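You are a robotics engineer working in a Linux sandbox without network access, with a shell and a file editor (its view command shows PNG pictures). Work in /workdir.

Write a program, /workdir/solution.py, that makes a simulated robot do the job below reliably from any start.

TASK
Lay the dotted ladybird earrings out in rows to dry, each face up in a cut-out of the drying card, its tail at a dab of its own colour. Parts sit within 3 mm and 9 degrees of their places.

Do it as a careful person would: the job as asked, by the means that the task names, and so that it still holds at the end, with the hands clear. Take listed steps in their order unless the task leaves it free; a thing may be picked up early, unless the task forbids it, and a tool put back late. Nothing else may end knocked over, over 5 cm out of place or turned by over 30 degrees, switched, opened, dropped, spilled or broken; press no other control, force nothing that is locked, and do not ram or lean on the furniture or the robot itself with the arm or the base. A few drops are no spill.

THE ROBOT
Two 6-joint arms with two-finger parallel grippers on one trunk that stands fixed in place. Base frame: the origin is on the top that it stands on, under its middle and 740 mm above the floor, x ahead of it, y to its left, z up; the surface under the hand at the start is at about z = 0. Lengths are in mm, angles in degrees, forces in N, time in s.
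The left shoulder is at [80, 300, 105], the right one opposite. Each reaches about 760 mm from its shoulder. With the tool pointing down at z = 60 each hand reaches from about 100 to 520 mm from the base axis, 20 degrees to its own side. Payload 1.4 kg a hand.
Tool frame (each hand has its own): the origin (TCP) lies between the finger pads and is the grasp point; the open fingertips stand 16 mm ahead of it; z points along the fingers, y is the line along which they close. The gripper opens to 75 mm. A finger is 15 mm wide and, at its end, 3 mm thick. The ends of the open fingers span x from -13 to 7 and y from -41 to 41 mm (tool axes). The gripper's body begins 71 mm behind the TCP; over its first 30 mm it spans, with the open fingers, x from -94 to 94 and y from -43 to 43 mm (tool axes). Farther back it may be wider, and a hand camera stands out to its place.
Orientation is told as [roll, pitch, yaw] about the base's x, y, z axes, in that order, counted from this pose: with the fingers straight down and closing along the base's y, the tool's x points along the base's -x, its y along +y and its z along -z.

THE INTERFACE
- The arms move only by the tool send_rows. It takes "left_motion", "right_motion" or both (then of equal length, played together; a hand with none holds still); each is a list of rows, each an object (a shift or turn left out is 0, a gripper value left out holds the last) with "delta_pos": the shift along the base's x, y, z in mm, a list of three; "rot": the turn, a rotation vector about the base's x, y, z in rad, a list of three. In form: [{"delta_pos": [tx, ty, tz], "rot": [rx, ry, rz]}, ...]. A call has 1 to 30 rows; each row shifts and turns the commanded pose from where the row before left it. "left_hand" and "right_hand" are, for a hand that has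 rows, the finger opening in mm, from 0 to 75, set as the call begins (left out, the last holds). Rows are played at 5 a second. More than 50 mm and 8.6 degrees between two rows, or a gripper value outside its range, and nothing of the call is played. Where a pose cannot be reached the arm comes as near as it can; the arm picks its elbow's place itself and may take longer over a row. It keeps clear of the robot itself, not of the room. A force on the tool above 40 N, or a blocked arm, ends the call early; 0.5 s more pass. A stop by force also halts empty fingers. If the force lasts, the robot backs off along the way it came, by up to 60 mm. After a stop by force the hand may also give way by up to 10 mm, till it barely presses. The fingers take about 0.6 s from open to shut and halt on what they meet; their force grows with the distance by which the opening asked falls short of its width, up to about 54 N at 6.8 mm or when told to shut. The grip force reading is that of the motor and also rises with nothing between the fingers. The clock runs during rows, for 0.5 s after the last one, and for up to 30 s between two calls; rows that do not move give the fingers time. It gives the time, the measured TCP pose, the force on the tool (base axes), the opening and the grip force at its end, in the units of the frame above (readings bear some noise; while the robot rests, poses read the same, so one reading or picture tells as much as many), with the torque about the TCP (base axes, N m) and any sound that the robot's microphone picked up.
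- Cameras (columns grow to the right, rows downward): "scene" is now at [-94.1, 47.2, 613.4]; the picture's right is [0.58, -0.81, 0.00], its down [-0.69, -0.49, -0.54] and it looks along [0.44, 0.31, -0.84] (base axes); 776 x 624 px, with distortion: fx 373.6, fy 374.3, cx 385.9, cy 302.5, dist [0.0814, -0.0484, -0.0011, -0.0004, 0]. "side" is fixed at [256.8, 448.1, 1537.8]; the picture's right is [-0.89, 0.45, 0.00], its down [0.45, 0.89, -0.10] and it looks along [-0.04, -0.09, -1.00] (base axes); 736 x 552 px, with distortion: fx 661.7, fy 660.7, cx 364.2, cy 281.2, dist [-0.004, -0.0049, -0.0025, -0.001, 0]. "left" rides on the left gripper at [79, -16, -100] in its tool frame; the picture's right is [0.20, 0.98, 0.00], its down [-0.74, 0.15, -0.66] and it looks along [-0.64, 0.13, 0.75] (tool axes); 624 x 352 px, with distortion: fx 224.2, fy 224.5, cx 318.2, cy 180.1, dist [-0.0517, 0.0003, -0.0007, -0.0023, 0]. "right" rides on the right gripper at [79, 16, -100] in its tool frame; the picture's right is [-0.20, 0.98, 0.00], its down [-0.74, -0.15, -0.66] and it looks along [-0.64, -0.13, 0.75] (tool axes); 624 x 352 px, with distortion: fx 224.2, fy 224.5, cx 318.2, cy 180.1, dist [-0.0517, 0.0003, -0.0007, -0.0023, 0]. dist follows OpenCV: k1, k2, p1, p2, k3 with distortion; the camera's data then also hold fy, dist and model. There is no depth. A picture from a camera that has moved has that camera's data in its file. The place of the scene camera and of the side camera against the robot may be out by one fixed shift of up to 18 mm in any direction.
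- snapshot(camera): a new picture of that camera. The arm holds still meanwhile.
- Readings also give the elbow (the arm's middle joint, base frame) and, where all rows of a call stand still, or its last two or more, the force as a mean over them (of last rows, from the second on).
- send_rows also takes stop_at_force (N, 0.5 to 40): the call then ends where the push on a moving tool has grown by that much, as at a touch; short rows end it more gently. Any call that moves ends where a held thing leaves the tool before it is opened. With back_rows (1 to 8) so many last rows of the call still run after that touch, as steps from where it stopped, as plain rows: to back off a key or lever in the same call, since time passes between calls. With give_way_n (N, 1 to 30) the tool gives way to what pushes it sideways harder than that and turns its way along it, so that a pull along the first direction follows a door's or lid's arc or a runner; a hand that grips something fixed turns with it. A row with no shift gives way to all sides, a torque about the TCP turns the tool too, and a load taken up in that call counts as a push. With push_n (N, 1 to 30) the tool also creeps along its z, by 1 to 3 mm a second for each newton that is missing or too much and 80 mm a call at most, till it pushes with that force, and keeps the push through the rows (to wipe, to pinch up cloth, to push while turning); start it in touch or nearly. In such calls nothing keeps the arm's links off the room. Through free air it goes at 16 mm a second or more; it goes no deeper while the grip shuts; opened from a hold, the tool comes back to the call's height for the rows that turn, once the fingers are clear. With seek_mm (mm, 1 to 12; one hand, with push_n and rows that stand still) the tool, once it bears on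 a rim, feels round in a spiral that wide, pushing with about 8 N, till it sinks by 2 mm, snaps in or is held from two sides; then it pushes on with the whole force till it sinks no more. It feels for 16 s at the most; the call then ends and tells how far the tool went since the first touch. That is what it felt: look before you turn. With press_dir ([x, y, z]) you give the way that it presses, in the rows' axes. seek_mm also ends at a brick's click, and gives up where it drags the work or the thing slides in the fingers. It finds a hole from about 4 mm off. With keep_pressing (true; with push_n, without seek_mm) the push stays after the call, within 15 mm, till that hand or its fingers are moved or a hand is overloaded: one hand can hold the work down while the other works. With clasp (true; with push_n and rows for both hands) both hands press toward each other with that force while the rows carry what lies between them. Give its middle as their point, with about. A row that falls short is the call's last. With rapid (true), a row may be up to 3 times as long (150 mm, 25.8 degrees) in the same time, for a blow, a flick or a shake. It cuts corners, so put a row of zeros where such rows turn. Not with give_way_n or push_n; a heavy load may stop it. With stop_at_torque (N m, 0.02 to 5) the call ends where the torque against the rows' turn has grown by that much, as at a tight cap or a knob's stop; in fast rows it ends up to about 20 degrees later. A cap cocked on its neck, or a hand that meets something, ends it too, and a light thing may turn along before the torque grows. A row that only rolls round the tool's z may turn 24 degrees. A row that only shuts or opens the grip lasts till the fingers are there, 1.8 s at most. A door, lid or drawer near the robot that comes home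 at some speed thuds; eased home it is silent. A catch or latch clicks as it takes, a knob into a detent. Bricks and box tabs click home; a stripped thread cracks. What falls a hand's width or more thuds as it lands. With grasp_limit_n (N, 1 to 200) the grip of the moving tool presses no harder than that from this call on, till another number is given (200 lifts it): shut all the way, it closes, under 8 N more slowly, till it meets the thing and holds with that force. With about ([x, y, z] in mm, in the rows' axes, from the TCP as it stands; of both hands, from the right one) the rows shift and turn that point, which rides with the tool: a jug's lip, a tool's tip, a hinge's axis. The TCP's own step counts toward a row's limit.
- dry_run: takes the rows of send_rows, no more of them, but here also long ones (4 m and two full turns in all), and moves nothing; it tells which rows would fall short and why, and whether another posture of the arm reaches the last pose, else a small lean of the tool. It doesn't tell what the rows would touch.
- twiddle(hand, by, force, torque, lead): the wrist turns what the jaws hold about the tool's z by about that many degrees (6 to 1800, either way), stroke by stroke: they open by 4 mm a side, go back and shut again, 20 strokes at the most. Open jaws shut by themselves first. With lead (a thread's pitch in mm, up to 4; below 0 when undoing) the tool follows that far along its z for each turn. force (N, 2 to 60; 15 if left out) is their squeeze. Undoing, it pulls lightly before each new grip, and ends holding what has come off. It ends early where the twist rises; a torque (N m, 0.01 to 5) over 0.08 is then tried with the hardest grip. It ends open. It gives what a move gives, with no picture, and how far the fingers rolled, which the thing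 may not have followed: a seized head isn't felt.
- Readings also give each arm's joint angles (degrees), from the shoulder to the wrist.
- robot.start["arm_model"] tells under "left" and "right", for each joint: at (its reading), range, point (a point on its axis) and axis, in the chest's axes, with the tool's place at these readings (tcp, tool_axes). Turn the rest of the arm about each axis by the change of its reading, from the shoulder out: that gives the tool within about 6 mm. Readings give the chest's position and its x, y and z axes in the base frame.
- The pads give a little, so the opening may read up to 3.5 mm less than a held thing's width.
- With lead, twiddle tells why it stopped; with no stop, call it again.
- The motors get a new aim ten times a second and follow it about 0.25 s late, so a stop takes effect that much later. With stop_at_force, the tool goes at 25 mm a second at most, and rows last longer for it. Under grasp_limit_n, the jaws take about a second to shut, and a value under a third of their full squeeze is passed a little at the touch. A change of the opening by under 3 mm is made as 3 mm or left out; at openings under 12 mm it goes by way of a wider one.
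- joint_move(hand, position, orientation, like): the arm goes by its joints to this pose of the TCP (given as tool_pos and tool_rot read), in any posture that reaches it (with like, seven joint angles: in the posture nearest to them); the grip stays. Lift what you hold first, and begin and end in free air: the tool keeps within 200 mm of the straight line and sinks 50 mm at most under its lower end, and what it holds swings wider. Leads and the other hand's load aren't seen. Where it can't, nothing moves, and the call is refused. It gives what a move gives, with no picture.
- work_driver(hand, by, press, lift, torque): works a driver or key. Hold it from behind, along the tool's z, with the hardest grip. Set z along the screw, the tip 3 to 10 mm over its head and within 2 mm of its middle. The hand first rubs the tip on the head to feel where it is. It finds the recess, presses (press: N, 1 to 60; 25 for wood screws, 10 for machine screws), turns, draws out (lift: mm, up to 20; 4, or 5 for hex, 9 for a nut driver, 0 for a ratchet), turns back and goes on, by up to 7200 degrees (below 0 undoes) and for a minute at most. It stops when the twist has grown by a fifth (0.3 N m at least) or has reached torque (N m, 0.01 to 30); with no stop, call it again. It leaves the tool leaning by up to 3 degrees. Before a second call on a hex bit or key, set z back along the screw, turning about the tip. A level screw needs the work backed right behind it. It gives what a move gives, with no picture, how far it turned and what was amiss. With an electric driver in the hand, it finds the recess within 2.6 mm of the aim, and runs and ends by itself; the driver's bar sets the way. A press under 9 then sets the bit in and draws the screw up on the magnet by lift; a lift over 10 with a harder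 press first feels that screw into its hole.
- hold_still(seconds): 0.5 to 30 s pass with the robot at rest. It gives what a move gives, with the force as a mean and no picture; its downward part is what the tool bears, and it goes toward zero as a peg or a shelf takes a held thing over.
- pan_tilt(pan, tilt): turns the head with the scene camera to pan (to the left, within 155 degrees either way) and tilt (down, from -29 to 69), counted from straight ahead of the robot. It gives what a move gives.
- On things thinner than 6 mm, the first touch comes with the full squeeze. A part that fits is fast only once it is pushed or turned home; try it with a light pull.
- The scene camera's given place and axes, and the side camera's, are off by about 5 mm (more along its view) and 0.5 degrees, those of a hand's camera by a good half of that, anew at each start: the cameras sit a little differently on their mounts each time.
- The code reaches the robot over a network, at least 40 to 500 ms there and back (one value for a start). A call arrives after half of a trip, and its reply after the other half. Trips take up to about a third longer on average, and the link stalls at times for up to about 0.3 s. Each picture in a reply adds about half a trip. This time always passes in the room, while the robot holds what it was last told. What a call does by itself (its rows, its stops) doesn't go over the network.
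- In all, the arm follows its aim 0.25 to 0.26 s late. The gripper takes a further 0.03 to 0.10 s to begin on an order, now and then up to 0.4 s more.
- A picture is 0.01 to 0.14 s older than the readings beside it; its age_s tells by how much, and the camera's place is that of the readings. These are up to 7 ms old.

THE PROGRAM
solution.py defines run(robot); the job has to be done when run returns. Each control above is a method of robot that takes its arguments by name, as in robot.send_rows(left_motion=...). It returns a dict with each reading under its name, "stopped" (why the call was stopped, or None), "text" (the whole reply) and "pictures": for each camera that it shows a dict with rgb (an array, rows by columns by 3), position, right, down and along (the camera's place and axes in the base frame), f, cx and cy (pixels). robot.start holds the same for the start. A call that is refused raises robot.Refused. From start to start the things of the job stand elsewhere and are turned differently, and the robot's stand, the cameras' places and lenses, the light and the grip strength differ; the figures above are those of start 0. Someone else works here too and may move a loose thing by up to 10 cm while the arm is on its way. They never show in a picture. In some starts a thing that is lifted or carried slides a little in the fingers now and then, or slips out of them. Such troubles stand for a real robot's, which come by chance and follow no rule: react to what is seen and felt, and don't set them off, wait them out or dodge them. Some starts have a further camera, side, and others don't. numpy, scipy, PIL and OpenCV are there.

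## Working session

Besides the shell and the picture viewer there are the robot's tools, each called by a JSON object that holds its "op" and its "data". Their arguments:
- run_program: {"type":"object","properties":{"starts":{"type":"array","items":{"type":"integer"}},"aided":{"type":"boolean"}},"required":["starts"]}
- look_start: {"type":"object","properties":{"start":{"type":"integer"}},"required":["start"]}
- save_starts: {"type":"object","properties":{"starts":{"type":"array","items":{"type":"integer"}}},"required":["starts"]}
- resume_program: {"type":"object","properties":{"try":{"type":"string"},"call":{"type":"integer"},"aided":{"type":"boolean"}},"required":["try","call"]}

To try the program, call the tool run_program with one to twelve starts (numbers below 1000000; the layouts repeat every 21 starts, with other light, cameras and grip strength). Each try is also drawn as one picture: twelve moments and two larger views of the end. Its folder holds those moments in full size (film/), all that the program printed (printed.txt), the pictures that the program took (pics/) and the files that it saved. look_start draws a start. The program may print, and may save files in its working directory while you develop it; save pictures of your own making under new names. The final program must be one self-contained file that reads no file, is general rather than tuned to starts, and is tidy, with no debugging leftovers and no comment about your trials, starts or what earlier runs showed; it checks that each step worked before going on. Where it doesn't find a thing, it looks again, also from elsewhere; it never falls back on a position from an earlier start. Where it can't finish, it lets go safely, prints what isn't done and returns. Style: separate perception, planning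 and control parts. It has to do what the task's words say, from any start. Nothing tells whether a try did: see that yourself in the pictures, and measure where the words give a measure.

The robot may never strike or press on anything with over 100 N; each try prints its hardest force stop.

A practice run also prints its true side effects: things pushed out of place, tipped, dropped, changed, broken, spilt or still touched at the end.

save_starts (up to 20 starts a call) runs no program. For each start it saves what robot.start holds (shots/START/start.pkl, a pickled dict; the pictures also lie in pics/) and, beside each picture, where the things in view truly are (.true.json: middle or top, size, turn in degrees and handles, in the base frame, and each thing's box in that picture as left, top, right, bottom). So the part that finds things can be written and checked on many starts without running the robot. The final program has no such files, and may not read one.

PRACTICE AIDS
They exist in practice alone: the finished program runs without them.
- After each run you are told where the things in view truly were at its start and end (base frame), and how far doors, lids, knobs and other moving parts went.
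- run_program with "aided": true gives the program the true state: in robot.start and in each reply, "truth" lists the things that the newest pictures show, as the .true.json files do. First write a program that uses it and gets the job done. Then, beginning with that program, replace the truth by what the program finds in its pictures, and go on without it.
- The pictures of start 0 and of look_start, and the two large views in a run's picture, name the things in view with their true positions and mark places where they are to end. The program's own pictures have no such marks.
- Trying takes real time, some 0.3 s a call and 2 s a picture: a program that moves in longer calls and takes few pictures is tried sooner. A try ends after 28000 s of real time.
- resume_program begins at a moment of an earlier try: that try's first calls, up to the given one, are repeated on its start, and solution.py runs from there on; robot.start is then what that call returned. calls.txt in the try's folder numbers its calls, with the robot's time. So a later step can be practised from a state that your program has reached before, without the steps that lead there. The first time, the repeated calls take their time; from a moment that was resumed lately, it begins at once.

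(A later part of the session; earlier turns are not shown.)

```bash
cd /workdir; for k in hook dome skew steep; do grep -h "RESULT $k" runs/020*/trace.txt | sed 's/^ *[0-9]* \(p *[0-9]*\) *[0-9]*s *RESULT/\1/' | cut -c1-190; done; grep -h "SHORT" runs/020_start1[36]/trace.txt | cut -c18-260;  grep "REPLY" runs/020*/trace.txt | cut -c10-230
```

```text
p 32 hook [194.0, 20.0, 0.0] way 14 press 2.0 True tool [-35.37  13.87  -0.24] moved 22 off [-15.21  -4.7    1.63]
p 36 hook [156.0, -20.0, -15.0] way 15 press 2.0 True tool [ 17.35 -39.7    0.21] moved 5 off [-36.12 -11.49   0.64]
p 40 hook [247.0, 20.0, -15.0] way 22 press 5.0 False tool [-15.29 -39.76  -0.3 ] moved 43 off [0. 0. 0.]
p 90 hook [72.0, -35.0, -15.0] way -29 press 2.0 True tool [-39.69   4.17  -0.18] moved 32 off [ -4.96   9.48 -23.1 ]
p 94 hook [239.0, 0.0, 15.0] way -17 press 2.0 True tool [ -0.91 -42.92  -1.08] moved 7 off [-34.72   9.96   0.46]
p 98 hook [128.0, 0.0, 15.0] way 27 press 5.0 True tool [-15.62 -37.05  -1.03] moved 2 off [-35.23 -21.22   0.84]
p103 hook [205.0, 29.0, 0.0] way 8 press 2.0 False tool [ 20.86 -41.08  -1.66] moved 46 off [0. 0. 0.]
p 21 hook [7.0, 0.0, 15.0] way -10 press 2.0 True tool [46.49 -8.73  0.02] moved 46 off [-1.37  4.23 -4.31]
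p 25 hook [273.0, 20.0, 0.0] way -3 press 2.0 True tool [ 42.03 -11.93   0.28] moved 37 off [-6.92  1.35  2.6 ]
p 27 hook SETBACK lost
p 32 hook [53.0, 29.0, 0.0] way -6 press 5.0 True tool [ 17.73 -40.74   0.41] moved 34 off [-10.47   3.07  -4.12]
p 84 hook [271.0, 29.0, 15.0] way -45 press 2.0 True tool [ 25.78 -33.06   0.36] moved 4 off [-27.66  26.05  -5.72]
p 87 hook [323.0, 0.0, -15.0] way -23 press 5.0 True tool [  7.1  -38.87  -0.79] moved 10 off [-26.7   12.88  -4.79]
p 92 hook [152.0, 29.0, 15.0] way 45 press 5.0 False tool [ 42.87 -17.68   0.19] moved 46 off [0. 0. 0.]
p 20 hook [293.0, -35.0, 0.0] way -11 press 2.0 True tool [-1.99 -0.36  0.18] moved 1 off [ 0.99 -1.47 -0.27]
p 24 hook [74.0, 20.0, 15.0] way -7 press 5.0 True tool [-38.14   3.85  -0.97] moved 2 off [-36.26   3.15   0.18]
p 28 hook [276.0, -20.0, 15.0] way 8 press 2.0 True tool [-0.41  0.21 -0.31] moved 0 off [ 0.2  -0.58  0.01]
p 32 hook [61.0, 0.0, -15.0] way 36 press 5.0 True tool [ 6.86 43.59 -1.12] moved 27 off [-13.13 -11.47  -3.43]
p 87 hook [132.0, 0.0, 15.0] way -1 press 5.0 True tool [-30.08  -4.52   0.55] moved 29 off [-1.78 -0.73  1.09]
p 90 hook [50.0, 0.0, -15.0] way -7 press 5.0 True tool [41.82  8.46 -0.05] moved 35 off [-7.81 -0.39  3.74]
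p 93 hook [142.0, 29.0, 0.0] way -4 press 5.0 True tool [-2.47 -1.82  0.06] moved 1 off [-2.07 -2.77 -0.16]
p 97 hook [76.0, -20.0, -15.0] way 46 press 5.0 True tool [-2.59 -1.34 -0.41] moved 1 off [1.94 0.06 0.42]
p 32 hook [170.0, 0.0, 0.0] way 40 press 5.0 True tool [-26.58  32.29   0.34] moved 42 off [ 1.68 -1.75 10.76]
p 36 hook [153.0, 29.0, 0.0] way -7 press 2.0 True tool [-41.89  17.46   0.44] moved 40 off [-4.93  2.9  -5.02]
p 40 hook [97.0, -35.0, 15.0] way 40 press 2.0 True tool [44.11 -9.66 -0.19] moved 31 off [ -5.7  -15.26  24.  ]
p 44 hook [11.0, -20.0, -15.0] way 3 press 2.0 True tool [35.83  7.08 -1.04] moved 25 off [-15.02 -12.58  22.1 ]
p 97 hook [141.0, 20.0, -15.0] way 28 press 5.0 True tool [-13.35  18.66  -0.78] moved 20 off [-1.77 -4.96 14.38]
p101 hook [103.0, 0.0, -15.0] way -21 press 5.0 True tool [ 14.84 -17.94  -1.73] moved 12 off [-10.13   4.3   -0.75]
p104 hook [304.0, -35.0, -15.0] way 50 press 5.0 True tool [ 5.95 41.99 -0.07] moved 29 off [ -4.27 -16.99  33.66]
p108 hook [64.0, 0.0, 0.0] way 47 press 5.0 True tool [12.97 36.96 -0.08] moved 34 off [-2.45 -4.99  2.23]
p 45 dome [238.0, 0.0, 0.0] way 173 press 5.0 True tool [ 34.13 -30.5   -4.06] moved 2 off [43.48 -7.75  0.09]
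p 48 dome [87.0, 20.0, 30.0] way -5 press 2.0 True tool [  2.11 -44.7   -0.78] moved 1 off [-45.16   3.27   0.39]
p 52 dome [270.0, -35.0, -30.0] way -21 press 5.0 True tool [-43.31 -10.14  -2.44] moved 2 off [-37.21  20.29   0.46]
p 55 dome [313.0, 0.0, -42.0] way -176 press 5.0 False tool [  5.   -46.58  -3.76] moved 47 off [0. 0. 0.]
p 58 dome [146.0, -20.0, -42.0] way 118 press 2.0 True tool [-12.33  42.99   0.12] moved 1 off [ 21.37 -38.67   0.29]
p106 dome [198.0, -20.0, -30.0] way 48 press 2.0 True tool [-29.64 -32.29  -3.61] moved 1 off [-32.64 -29.32   0.72]
p109 dome [164.0, 0.0, -30.0] way -34 press 2.0 True tool [-14.47 -42.63  -2.63] moved 4 off [-35.05  22.59  -0.12]
p112 dome [123.0, -20.0, 30.0] way -18 press 5.0 True tool [-41.76 -17.7   -5.07] moved 5 off [-39.3   14.76  -0.8 ]
p115 dome [331.0, 20.0, -30.0] way -169 press 2.0 False tool [ 10.89 -43.28  -3.03] moved 45 off [0. 0. 0.]
p119 dome [161.0, -20.0, -30.0] way 125 press 2.0 True tool [25.43 37.22 -1.51] moved 1 off [ 26.44 -36.9    0.73]
p 35 dome [22.0, -20.0, 30.0] way 84 press 5.0 True tool [11.89 43.95 -3.5 ] moved 7 off [ -4.63 -38.49   0.26]
p 38 dome [110.0, 29.0, 0.0] way -169 press 5.0 True tool [-45.3   -0.49  -5.81] moved 2 off [42.33  8.94  0.31]
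p 42 dome [314.0, -20.0, 30.0] way -24 press 5.0 True tool [  4.38 -42.99  -5.68] moved 8 off [-33.04  24.91  -0.25]
p 45 dome [33.0, -35.0, 0.0] way 116 press 5.0 True tool [-15.77  42.58  -6.48] moved 9 off [ 22.42 -33.13   0.36]
p 48 dome [43.0, 29.0, 0.0] way 116 press 5.0 True tool [27.12 37.09 -5.15] moved 7 off [ 13.82 -44.78   0.7 ]
p 96 dome [337.0, 0.0, 0.0] way 70 press 5.0 True tool [-43.7   -3.85  -5.66] moved 1 off [-14.28 -40.08   0.23]
p 99 dome [104.0, -35.0, -30.0] way 158 press 5.0 True tool [-37.02  28.39  -5.25] moved 4 off [ 45.58 -13.36   0.9 ]
p102 dome [138.0, 0.0, -42.0] way -145 press 5.0 True tool [-40.31  19.09  -4.49] moved 6 off [38.86 31.35 -0.08]
p105 dome [2.0, -20.0, 0.0] way 110 press 2.0 True tool [-14.32  40.4   -2.64] moved 1 off [ 14.39 -39.55   0.6 ]
p109 dome [355.0, -20.0, -42.0] way 130 press 2.0 True tool [-1.53 46.62 -1.85] moved 1 off [ 28.46 -36.61  -0.27]
p 35 dome [195.0, -20.0, 42.0] way 78 press 5.0 True tool [-10.37 -42.7   -3.38] moved 24 off [-12.59 -19.12   4.11]
p 38 dome [332.0, -35.0, 0.0] way 170 press 2.0 True tool [-42.37  -8.18   0.31] moved 5 off [ 45.86 -12.52   0.03]
p 41 dome [82.0, 0.0, 0.0] way -146 press 2.0 False tool [37.51 26.17 -1.21] moved 46 off [0. 0. 0.]
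p 44 dome [64.0, -35.0, -42.0] way 17 press 5.0 True tool [40.66 15.71 -5.24] moved 1 off [-40.34 -13.56   0.1 ]
p 47 dome [59.0, 0.0, -42.0] way 53 press 2.0 True tool [-0.77 47.38  0.88] moved 2 off [-29.01 -38.48   0.68]
p100 dome [248.0, 0.0, -30.0] way 86 press 2.0 False tool [  1.84 -46.38  -2.93] moved 46 off [0. 0. 0.]
p103 dome [8.0, -20.0, -30.0] way -154 press 2.0 True tool [-31.33 -34.72  -2.81] moved 6 off [43.6  14.46 -0.14]
p106 dome [185.0, 0.0, -30.0] way 166 press 2.0 True tool [ 42.   -17.91  -1.25] moved 58 off [-4.53 19.63 15.93]
p110 dome [22.0, 0.0, -30.0] way -54 press 5.0 True tool [43.31  1.67 -6.81] moved 11 off [-16.99  27.65   0.09]
p 48 dome [275.0, -35.0, 42.0] way -145 press 5.0 True tool [ 36.7  -28.23  -5.61] moved 31 off [10.07 14.4  -5.11]
p 51 dome [152.0, 0.0, 30.0] way 102 press 5.0 True tool [ -5.19 -43.86  -6.17] moved 7 off [  3.69 -48.23   0.06]
p 54 dome [107.0, -35.0, 0.0] way 164 press 5.0 True tool [-29.64  31.26  -4.57] moved 2 off [39.99 -9.74  0.06]
p 57 dome [307.0, -35.0, -30.0] way 137 press 5.0 True tool [-47.19   5.38  -6.91] moved 4 off [ 35.39 -35.87   0.84]
p 60 dome [196.0, 29.0, 0.0] way 57 press 5.0 False tool [ 6.08 44.6  -2.58] moved 45 off [0. 0. 0.]
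p111 dome [349.0, 0.0, 30.0] way 129 press 2.0 True tool [-18.36 -41.95  -4.26] moved 1 off [ 28.05 -35.07   0.46]
p114 dome [258.0, -35.0, 42.0] way 83 press 5.0 True tool [-18.94 -39.89  -6.47] moved 1 off [ -5.25 -43.85   2.34]
p 62 skew [52.0, 0.0] op 16.3 true [(42.0, 1)] held [ 1.24  0.65 -0.31 -8.9 ] True [-0.65  1.59 55.72]
p 66 skew [78.0, -20.0] op 19.8 true [(41.0, 1)] held [-0.41 -1.4  -0.02 -0.39] True [ 1.85 -0.    2.41]
p 70 skew [245.0, 0.0] op 19.5 true [(42.0, 0)] held [ 0.74  2.15  0.2  -0.91] True [ 0.54 -2.11 -0.07]
p 75 skew [128.0, 20.0] op 16.5 true [(42.0, 0)] held [-0.53  0.68  0.4  -0.64] True [ -1.21   1.08 -57.35]
p 50 skew SETBACK stopped in row 7 (right hand): the held thing left the tool; the commanded pose is now the measured one
p 54 skew [115.0, 29.0] op 19.5 true [(40.0, 0)] held [ 0.12  0.01  0.21 -0.51] True [-0.17 -1.05  0.02]
p 58 skew [-52.0, 0.0] op 17.4 true [(42.0, 1)] held [ -1.24   0.65   0.02 -22.08] True [-0.06 -0.57  0.13]
p 62 skew [102.0, -20.0] op 20.2 true [(43.0, 1)] held [ 0.07  1.95  0.09 -0.66] True [-1.84 -2.42  0.76]
p 66 skew [-65.0, 0.0] op 19.3 true [(43.0, 1)] held [-0.87  0.72 -0.27 -0.25] True [ 2.06  0.53 -1.67]
p 51 skew [78.0, 0.0] op 19.9 true [(41.0, 0)] held [-0.63  0.33  0.18 -0.73] True [-1.2  -1.49  1.74]
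p 55 skew [-78.0, -20.0] op 19.9 true [(40.0, 0)] held [0.44 0.29 0.25 0.47] True [ 1.09  0.54 -1.35]
p 60 skew [-52.0, 20.0] op 18.7 true [(43.0, 0)] held [ 0.09  0.   -0.05 -1.65] True [-4.17  0.74 -9.74]
p 62 skew SETBACK stopped in row 1 (right hand): the force on the tool passed its limit at 40 N (the readings are from after the stop); the commanded pose is now the measured one
p 66 skew [-78.0, 29.0] op 19.9 true [] held [ 0.2  -0.73 -0.29  0.09] True [-1.82 -0.41 -0.35]
p 64 skew [115.0, 29.0] op 19.5 true [(41.0, 0)] held [-0.53 -0.44 -0.26  0.15] True [ 0.71 -2.79  0.05]
p 68 skew [128.0, 29.0] op 18.9 true [(40.0, 0)] held [-0.93  0.34 -0.07 -0.53] True [ 1.07  1.1  -1.41]
p 72 skew [78.0, 29.0] op 19.8 true [(38.0, 1)] held [-0.75 -0.34 -0.12  2.56] True [ 1.63 -3.32 -0.08]
p 76 skew [65.0, 0.0] op 19.5 true [(41.0, 1)] held [-0.86 -0.82  0.23  0.26] True [ 1.38 -1.46  0.45]
p 81 skew [52.0, 29.0] op 19.0 true [] held [-1.06 -0.45 -0.1  -0.88] True [-0.61 -1.65  1.96]
p 78 steep SETBACK the earring isn't between the fingers
p 80 steep SETBACK the earring isn't between the fingers
p 83 steep SETBACK the fingers don't come to the earring's middle
p 86 steep SETBACK the earring isn't between the fingers
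p 69 steep SETBACK the earring isn't between the fingers
p 74 steep [65.0, -38.0] op 19.5 true [(41.0, 0)] held [ 0.11 -0.7   0.14 -0.54] True [0.99 0.34 0.38]
p 77 steep SETBACK the earring isn't between the fingers
p 79 steep SETBACK the earring isn't between the fingers
p 69 steep SETBACK the earring isn't between the fingers
p 73 steep [245.0, -45.0] op 19.6 true [(41.0, 1)] held [-1.14 -2.99  0.02  1.57] True [ 0.69  0.63 -0.88]
p 78 steep [180.0, -38.0] op 16.4 true [(42.0, 0)] held [-0.62  0.08  0.43 -0.68] True [-1.66 -2.22  0.95]
p 83 steep [13.0, -38.0] op 16.3 true [] held [ 1.91  0.47  0.36 -0.96] True [0.43 1.68 1.18]
p 85 steep [180.0, -38.0] op 16.3 true [(43.0, 0)] held [-1.35 -0.68  0.09  0.72] True [-0.14  0.73 -0.88]
p 87 steep SETBACK the earring isn't between the fingers
p 92 steep [0.0, -45.0] op 16.5 true [(40.0, 0)] held [0.92 0.62 0.15 1.94] True [-1.63 -0.29 -0.05]
p 94 steep SETBACK the earring isn't between the fingers
 SHORT rest [169.7, 374.8, 54.5] [0.1, 20.3, 0.3] None []
 SHORT in 70 [134.0, 375.5, 54.4] [0.1, 19.0, 0.3] None ["left hand out of reach, approached as far as the arm can: row 7 (row 7: the arm would meet the robot's body; short by 6.0 mm and 0.0 degrees)"]
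 SHORT stay [133.6, 375.7, 54.1] [0.1, 19.2, 0.2] None []
 SHORT out 70 [191.9, 375.5, 56.3] [0.2, 20.7, -0.3] None []
 SHORT in-out 70 [191.3, 375.4, 55.9] [0.2, 20.7, -0.3] None []
 SHORT rest [169.7, -374.2, 54.0] [-0.1, 20.1, 0.1] None []
 SHORT in 70 [137.8, -372.6, 53.6] [0.1, 19.5, -0.3] None ["right hand out of reach, approached as far as the arm can: row 6 (row 6: the arm would meet the robot's body; short by 5.0 mm and 0.0 degrees)"]
 SHORT stay [137.7, -372.8, 53.6] [0.1, 19.6, -0.2] None []
 SHORT out 70 [199.9, -377.5, 53.6] [-0.6, 19.4, 0.2] None []
 SHORT in-out 70 [201.2, -375.4, 53.9] [-0.6, 19.4, 0.2] None []
start13/trace.txt: 537 p119   865s  REPLY send_rows (None, ['left_ft_force: [5.4, 0.1, 0.1]', 'left_finger_force: 0.1', "left hand out of reach, approached as far as the arm can: row 7 (row 7: the arm would meet the robot
start16/trace.txt: 215 p 50   389s   REPLY send_rows ('stopped in row 7 (right hand): the held thing left the tool; the commanded pose is now the measured one', ['left_ft_force: [-0.6, 0.0, -0.5]', 'left_finger_force: 0.1
start16/trace.txt: 510 p109   872s  REPLY send_rows (None, ['left_ft_force: [-0.5, -0.3, -0.1]', 'left_finger_force: 0.0', 'right_ft_force: [4.6, -0.2, 0.3]', 'right_finger_force: 0.1', "right hand out of reach, approache
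start18/trace.txt: 280 p 62   462s   REPLY send_rows ('stopped in row 1 (right hand): the force on the tool passed its limit at 40 N (the readings are from after the stop); the commanded pose is now the measured one', ['l
start18/trace.txt: 536 p110   860s  REPLY send_rows (None, ['left_ft_force: [0.2, 0.8, 0.8]', 'left_finger_force: 0.0', 'right_ft_force: [6.0, 0.1, 0.8]', 'right_finger_force: 0.0', "right hand out of reach, approached as
start2/trace.txt:  32 p  8    69s   REPLY dry_run left hand would fall short: row 4, 5, 6, 7, 8, 9, 10, 11, 12, 13, 14, 15 (row 4: the arm would meet the robot's body; short by 3.0 mm and 3.0 degrees; no clear posture rea
start2/trace.txt:  33 p  8    69s   REPLY dry_run left hand would fall short: row 23, 24, 25, 26, 27, 28, 29, 30 (row 23: the arm would meet the robot's body; short by 4.0 mm and 4.0 degrees; no clear posture reaches the 
start2/trace.txt:  34 p  8    69s   REPLY dry_run left hand would fall short: row 25, 26 (row 25: the arm would meet the robot's body; short by 9.0 mm and 3.0 degrees; no clear posture reaches the last pose from here; it 
start2/trace.txt: 534 p114   901s  REPLY send_rows (None, ['left_ft_force: [4.9, -0.9, 1.5]', 'left_finger_force: 0.1', "left hand out of reach, approached as far as the arm can: row 7 (row 7: the arm would meet the robot
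start2/trace.txt: 537 p114   909s  REPLY send_rows (None, ['left_ft_force: [5.3, -0.7, 0.8]', 'left_finger_force: 0.0', "left hand out of reach, approached as far as the arm can: row 10 (row 10: the arm would meet the rob
```

```bash
cd /workdir && ls src dev && wc -l src/* && cat src/00_head* src/10_geometry*
```

```text
dev:
a.png
build.sh
cal_005_start15.pkl
cal_006_start15.pkl
caps.pkl
dry.pkl
dry2.pkl
e1.py
e10.py
e11.py
e12.py
e13.py
e14.py
e15.py
e16.py
e2.pkl
e2.py
e20.py
e21.py
e22.py
e23.py
e3.py
e4.py
e5.py
e6.py
e7.py
e8.py
e9.py
ed.py
exp_head.py
f1.py
f2.py
fing.pkl
fingfit.pkl
h1.py
h2.py
h3.py
h4.py
h5.py
handsdf.npy
k1.py
k2.py
k3.py
k4.py
k5.py
k6.py
k7.py
lib0.py
load.py
m0.png
m1.png
m2.png
m3.png
mkset.py
mont.py
old
p1.py
poses.pkl
q1.py
q2.py
q3.py
q4.py
q5.py
r1.py
r2.py
r3.py
res.pkl
round.pkl
s1.py
s2.py
s3.py
s4.py
s5.py
s6.py
seatset.pkl
seatviews.pkl
sets
shape.pkl
summ.py
t.sh
t1.py
t10.py
t11.py
t12.py
t2.py
t3.py
t4.py
t5.py
t6.py
t7.py
t8.py
t9.py
trace.py
true_008.pkl
true_009.pkl
v1.py
v2.py
v3.py
v4.py
v5.py
v6.py
v7.py
v8.py
views.pkl
x1.py
x2.py
x3.py
x4.py
x5.py
x6.py
x7.py
x8.py
x_common.py

src:
00_head.py
10_geometry.py
15_hand.py
20_card.py
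30_earring.py
35_room.py
40_model.py
45_scene.py
50_plan.py
60_control.py
70_job.py
   17 src/00_head.py
  287 src/10_geometry.py
   59 src/15_hand.py
  174 src/20_card.py
  189 src/30_earring.py
  138 src/35_room.py
  110 src/40_model.py
  189 src/45_scene.py
  303 src/50_plan.py
  196 src/60_control.py
  357 src/70_job.py
 2019 total
"""Lay the ladybird earrings into the cut-outs of the drying card.

Parts: geometry, perception, planning, control and the job that ties them together.
Lengths are in mm and angles in radians unless a name says otherwise.
"""
from contextlib import suppress
from copy import copy
from dataclasses import dataclass

import cv2
import numpy as np
from scipy import ndimage
from scipy.optimize import least_squares
from scipy.spatial.distance import cdist
from scipy.spatial.transform import Rotation

rad = np.radians


# ======================================================================================
# Geometry: poses, cameras and the arm's kinematics
# ======================================================================================

def axis_turn(axis, angle):
    """Rotation matrices about coordinate axis 0, 1 or 2; angle may be an array."""
    angle = np.asarray(angle, float)
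    i, j = (axis + 1) % 3, (axis + 2) % 3
    m = np.zeros(angle.shape + (3, 3))
    m[..., axis, axis] = 1.0
    m[..., i, i] = m[..., j, j] = np.cos(angle)
    m[..., j, i] = np.sin(angle)
    m[..., i, j] = -np.sin(angle)
    return m


def pose(turn=np.eye(3), place=(0.0, 0.0, 0.0)):
    """4x4 poses from rotation matrices and positions (both may be batches)."""
    turn, place = np.asarray(turn, float), np.asarray(place, float)
    m = np.zeros(np.broadcast_shapes(turn.shape[:-2], place.shape[:-1]) + (4, 4))
    m[..., :3, :3], m[..., :3, 3], m[..., 3, 3] = turn, place, 1.0
    return m


def flat_pose(x, y, yaw, z=0.0):
    x, y, yaw, z = np.broadcast_arrays(x, y, yaw, z)
    return pose(axis_turn(2, yaw), np.stack([x, y, z], -1))


def step_pose(step):
    """The pose of a six-vector: shift, then rotation vector."""
    step = np.asarray(step, float)
    return pose(Rotation.from_rotvec(step[..., 3:]).as_matrix(), step[..., :3])


def pose_step(m):
    return np.concatenate([m[..., :3, 3], Rotation.from_matrix(m[..., :3, :3]).as_rotvec()], -1)


def inverse(m):
    turn = np.swapaxes(m[..., :3, :3], -1, -2)
    return pose(turn, -(turn @ m[..., :3, 3:])[..., 0])


def apply(m, points):
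    return points @ np.swapaxes(m[..., :3, :3], -1, -2) + m[..., None, :3, 3]


def raised(m, height):
    return pose(place=(0.0, 0.0, height)) @ m


def yaw_of(m):
    return np.arctan2(m[..., 1, 0], m[..., 0, 0])


def tilt_of(m):
    return np.arccos(np.clip(m[..., 2, 2], -1.0, 1.0))


def wrapped(angle):
    return (angle + np.pi) % (2 * np.pi) - np.pi


def apart(a, b):
    """Level distance between two poses."""
    return np.linalg.norm(a[..., :2, 3] - b[..., :2, 3], axis=-1)


def levelled(m, z):
    return flat_pose(m[0, 3], m[1, 3], yaw_of(m), z)


def to_segment(points, a, b):
    way = b - a
    part = np.clip(((points - a) * way).sum(-1) / (way * way).sum(-1), 0, 1)
    return np.linalg.norm(points - a - part[..., None] * way, axis=-1)


def to_box(points, half):
    """Distance from a box round the origin; negative inside it."""
    out = np.abs(points) - half
    return np.linalg.norm(np.maximum(out, 0), axis=-1) + np.minimum(out.max(-1), 0)


def disk(radius):
    size = 2 * max(1, int(round(radius))) + 1
    return cv2.getStructuringElement(cv2.MORPH_ELLIPSE, (size, size))


class Picture:
    """An image with its lens, the camera pose as read, and the best estimate of that pose.

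    neutral is the bare table's colour in it; hidden tells which points of the camera's frame
    lie behind the robot.
    """

    def __init__(self, data):
        self.rgb = np.asarray(data["rgb"], np.float32)
        self.focal = np.array([data["f"], data.get("fy", data["f"])], float)
        self.centre = np.array([data["cx"], data["cy"]], float)
        self.dist = np.array(data.get("dist", np.zeros(5)), float)
        axes = np.array([data["right"], data["down"], data["along"]], float).T
        self.read_pose = pose(Rotation.from_matrix(axes).as_matrix(), data["position"])
        self.pose = self.read_pose
        self.neutral = np.median(self.rgb.reshape(-1, 3), 0)
        self.hidden = lambda points: np.zeros(points.shape[:-1], bool)

    def pixels(self, points):
        """Pixels of points given in the camera's frame; far outside if they are not in front."""
        depth = np.maximum(points[..., 2], 1e-3)
        x, y = points[..., 0] / depth, points[..., 1] / depth
        k1, k2, p1, p2, k3 = self.dist
        r2 = x * x + y * y
        gain = 1 + r2 * (k1 + r2 * (k2 + r2 * k3))
        uv = np.stack([x * gain + 2 * p1 * x * y + p2 * (r2 + 2 * x * x),
                       y * gain + p1 * (r2 + 2 * y * y) + 2 * p2 * x * y], -1)
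        widest = 1.35 * np.linalg.norm(self.centre / self.focal)
        return np.where((r2 < widest ** 2)[..., None], uv * self.focal + self.centre, -1e4)

    def project(self, points):
        return self.pixels(apply(inverse(self.pose), points))

    def inside(self, uv, margin=2):
        size = np.array(self.rgb.shape[1::-1])
        return np.all((uv >= margin) & (uv <= size - 1 - margin), -1)

    def shows(self, points, margin=2):
        """Which points, given in the camera's frame, are in view."""
        clear = self.inside(self.pixels(points), margin)
        clear[clear] = ~self.hidden(points[clear])
        return clear


def sample(image, uv):
    """Bilinear samples of an image at pixels of any array shape."""
    flat = np.asarray(uv, np.float32).reshape(-1, 2)
    layers = image[None] if image.ndim == 2 else np.moveaxis(image, -1, 0)
    values = [ndimage.map_coordinates(layer, flat.T[::-1], order=1, mode="nearest")
              for layer in layers]
    return np.stack(values, -1).reshape(uv.shape[:-1] + image.shape[2:])


class TopView:
    """Pictures laid on a level plane, white-balanced; each cell comes from the one that faces it best."""

    def __init__(self, pictures, middle, half, scale, z):
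        self.scale, self.corner = scale, np.asarray(middle) - half
        rows, columns = np.indices((2 * np.asarray(half)[::-1] / scale).astype(int) + 1)
        self.points = np.dstack([self.corner[0] + scale * columns, self.corner[1] + scale * rows, z + 0 * rows])
        self.rgb = np.ones(rows.shape + (3,), np.float32)
        self.source, facing = np.full(rows.shape, -1), np.zeros(rows.shape)
        for index, picture in enumerate(pictures):
            points = apply(inverse(picture.pose), self.points)
            cosine = points[..., 2] / np.linalg.norm(points, axis=-1)
            better = cosine > facing
            better[better] = picture.shows(points[better])
            self.rgb[better] = sample(picture.rgb, picture.pixels(points[better])) / picture.neutral
            self.source[better], facing[better] = index, cosine[better]
        self.valid = self.source >= 0

    def blurred(self, image, width):
        """The mean over the valid cells within about width mm."""
        weight = self.valid.astype(np.float32).reshape(self.valid.shape + (1,) * (image.ndim - 2))
        total, weight = (cv2.GaussianBlur(np.float32(layers), (0, 0), width / self.scale).reshape(layers.shape)
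                         for layers in (image * weight, weight))
        return total / np.maximum(weight, 1e-3)

    def cells(self, points):
        """Row and column indices of the cells nearest to these points."""
        at = np.rint((np.asarray(points)[..., :2] - self.corner) / self.scale).astype(int)
        return tuple(np.clip(at[..., 1 - k], 0, size - 1) for k, size in enumerate(self.valid.shape))


TOOL_DOWN = np.diag([-1.0, 1.0, -1.0])
WRIST_TO_TCP = np.array([44.3, 0.0, 166.2])
TIP_DEPTH = 16.0
TIP = np.array([0.0, 0.0, TIP_DEPTH])


class Kinematics:
    """One arm. Its joints: azimuth, shoulder, elbow, wrist pitch, wrist lean, tool roll."""

    SHOULDER, UPPER, FORE, BEND, WRIST = 20.0, 264.0, 252.24, np.arctan2(60.0, 245.0), 74.0

    def __init__(self, start, hand):
        model = start["arm_model"][hand]
        self.base = np.array(model["point"][0][:2] + [round(start["chest position"][2])], float)
        limits = rad(np.array(model["range"], float)[[0, 1, 3, 4, 5, 6]])
        limits[0] = np.sort(limits[0] * np.sign(model["axis"][0][2]))
        limits[4] -= np.pi / 2
        self.low, self.high = limits.T

    def frames(self, q):
        """Poses of upper arm, forearm, wrist link and tool for joint angles q (may be a batch)."""
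        q = np.asarray(q, float)

        def link(turn, length=0.0, offset=0.0):
            return pose(turn, (offset, 0.0, length))

        upper = (pose(axis_turn(2, q[..., 0]), self.base)
                 @ link(axis_turn(1, q[..., 1]), offset=self.SHOULDER))
        fore = upper @ link(axis_turn(1, q[..., 2] - self.BEND), self.UPPER)
        wrist = fore @ link(axis_turn(1, q[..., 3] + self.BEND), self.FORE)
        tool = (wrist @ link(axis_turn(0, q[..., 4]) @ axis_turn(2, q[..., 5]), self.WRIST)
                @ pose(place=WRIST_TO_TCP))
        return upper, fore, wrist, tool

    def tool(self, q):
        return self.frames(q)[3]

    def stance(self, q):
        """Postures as azimuth, the wrist's reach, the fingertips' height, pitch, lean and roll."""
        tool = self.tool(q)
        wrist = tool[..., :3, 3] - tool[..., :3, :3] @ WRIST_TO_TCP - self.base
        return np.stack([q[..., 0], np.hypot(wrist[..., 0], wrist[..., 1]), (tool @ np.r_[TIP, 1])[..., 2],
                         q[..., 1:4].sum(-1), q[..., 4], q[..., 5]], -1)

    def posture(self, stance):
        """Joint angles for stances, elbow up; NaN where one is out of reach."""
        azimuth, reach, height, pitch, lean, roll = np.moveaxis(stance, -1, 0)
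        drop = (axis_turn(1, pitch) @ axis_turn(0, lean) @ axis_turn(2, roll) @ (WRIST_TO_TCP + TIP))[..., 2]
        out = reach - self.SHOULDER - self.WRIST * np.sin(pitch)
        up = height - drop - self.base[2] - self.WRIST * np.cos(pitch)
        cosine = (out ** 2 + up ** 2 - self.UPPER ** 2 - self.FORE ** 2) / (2 * self.UPPER * self.FORE)
        bend = np.arccos(np.where(np.abs(cosine) <= 1, cosine, np.nan))
        shoulder = np.arctan2(out, up) - np.arctan2(self.FORE * np.sin(bend),
                                                    self.UPPER + self.FORE * np.cos(bend))
        elbow = bend + self.BEND
        return np.stack([azimuth, shoulder, elbow, pitch - shoulder - elbow, lean, roll], -1)

    def joints(self, tool):
        """Joint angles for tool poses."""
        wrist = tool[..., :3, 3] - tool[..., :3, :3] @ WRIST_TO_TCP - self.base
        azimuth = np.arctan2(wrist[..., 1], wrist[..., 0])
        m = axis_turn(2, -azimuth) @ tool[..., :3, :3]
        return self.posture(np.stack([
            azimuth, np.hypot(wrist[..., 0], wrist[..., 1]), (tool @ np.r_[TIP, 1])[..., 2],
            np.arctan2(m[..., 0, 2], m[..., 2, 2]) % (2 * np.pi), -np.arcsin(np.clip(m[..., 1, 2], -1, 1)),
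            np.arctan2(m[..., 1, 0], m[..., 1, 1])], -1))

    def slack(self, q):
        """The least angle to a joint's end or to a stretched elbow; negative if out of reach."""
        room = np.minimum(q - self.low, self.high - q).min(-1)
        return np.nan_to_num(np.minimum(room, q[..., 2] - self.BEND - rad(12)), nan=-1.0)


# The robot's own bulk. Capsules are (one end, other end, radius), spheres (x, y, z, radius).

MAST = (np.array([-10.0, 0.0, 0.0]), np.array([-150.0, 0.0, 560.0]), 38.0)
MAST_FOOT = (np.array([-28.0, 0.0, 44.0]), np.array([0.0, 0.0, 38.0]), 53.0)
PLATE_HALF = np.array([36.0, 101.0])
STAND = (np.array([0.0, -68.0, 43.0]), np.array([0.0, 68.0, 43.0]), 45.0)      # from the middle of the plate
UPPER_ARM = (np.array([8.0, 0.0, 33.0]), np.array([-44.0, 0.0, 254.0]), 42.0)   # in its own frame
SHOULDER_RADIUS = 47.0
WRIST_SPHERES = np.array([(-65.0, 0, 74, 36), (0, 0, 0, 38), (0, 0, 40, 35)])
FINGERTIP_SPHERES = 8          # so many of the hand's spheres, the first, may rest on the table
FORE_SPHERES = np.array([(-8.0, 0, 0, 55), (-50, 0, 15, 48), (-35, 0, 85, 40), (-22, 0, 145, 38), (-10, 0, 200, 36)])


def hand_spheres(opening, lens):
    """Spheres that fill the hand, in the tool frame; lens is the camera's place there."""
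    inner = opening / 2
    wide = max(inner + 30, 45)
    fingers = [(x, side * (inner + out), z, radius)
               for xs, out, z, radius in (((-4, 4), 1.7, 13.5, 2.5), ((-12, 2), 2.5, 2, 4),
                                          ((-22, 2), 4, -12, 6), ((-42, 0), 13, -43, 11))
               for x in xs for side in (-1, 1)]
    slab = [(x, y, -72, 16) for x in (-82, -44, -6) for y in np.linspace(16 - wide, wide - 16, 4)]
    corners = [(-89, y, -55, 5) for y in (-36, 0, 36)]
    motor = [(-44, 0, z, 32) for z in (-105, -135, -170)]
    camera = [(lens[0] + 5, 1.2 * lens[1], lens[2] - 14, 18), (25, lens[1] / 2, -115, 10), (52, lens[1], -112, 10)]
    return np.array(fingers + corners + slab + motor + camera, float)


def arm_capsules(kinematics, q):
    """Capsules that enclose an arm at these joint angles."""
    upper, fore, wrist, tool = kinematics.frames(q)
    shoulder, elbow, lens = upper[:3, 3], fore[:3, 3], apply(tool, np.array([[85.0, 0, -110]]))[0]
    knuckle = apply(fore, FORE_SPHERES[1:2, :3])[0]
    palm, motor = apply(tool, np.array([[-40.0, 0, -68], -WRIST_TO_TCP]))
    return [(kinematics.base * (1, 1, 0), shoulder, SHOULDER_RADIUS), (shoulder, (shoulder + elbow) / 2, 36.0),
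            ((shoulder + 2 * elbow) / 3, elbow, 55.0), (elbow, knuckle, 55.0), (knuckle, wrist[:3, 3], 42.0),
            (wrist[:3, 3], motor, 42.0), (motor, apply(wrist, WRIST_SPHERES[:1, :3])[0], 42.0),
            (motor, palm, 65.0), (palm, tool[:3, 3], 42.0), (palm, lens, 35.0)]
```

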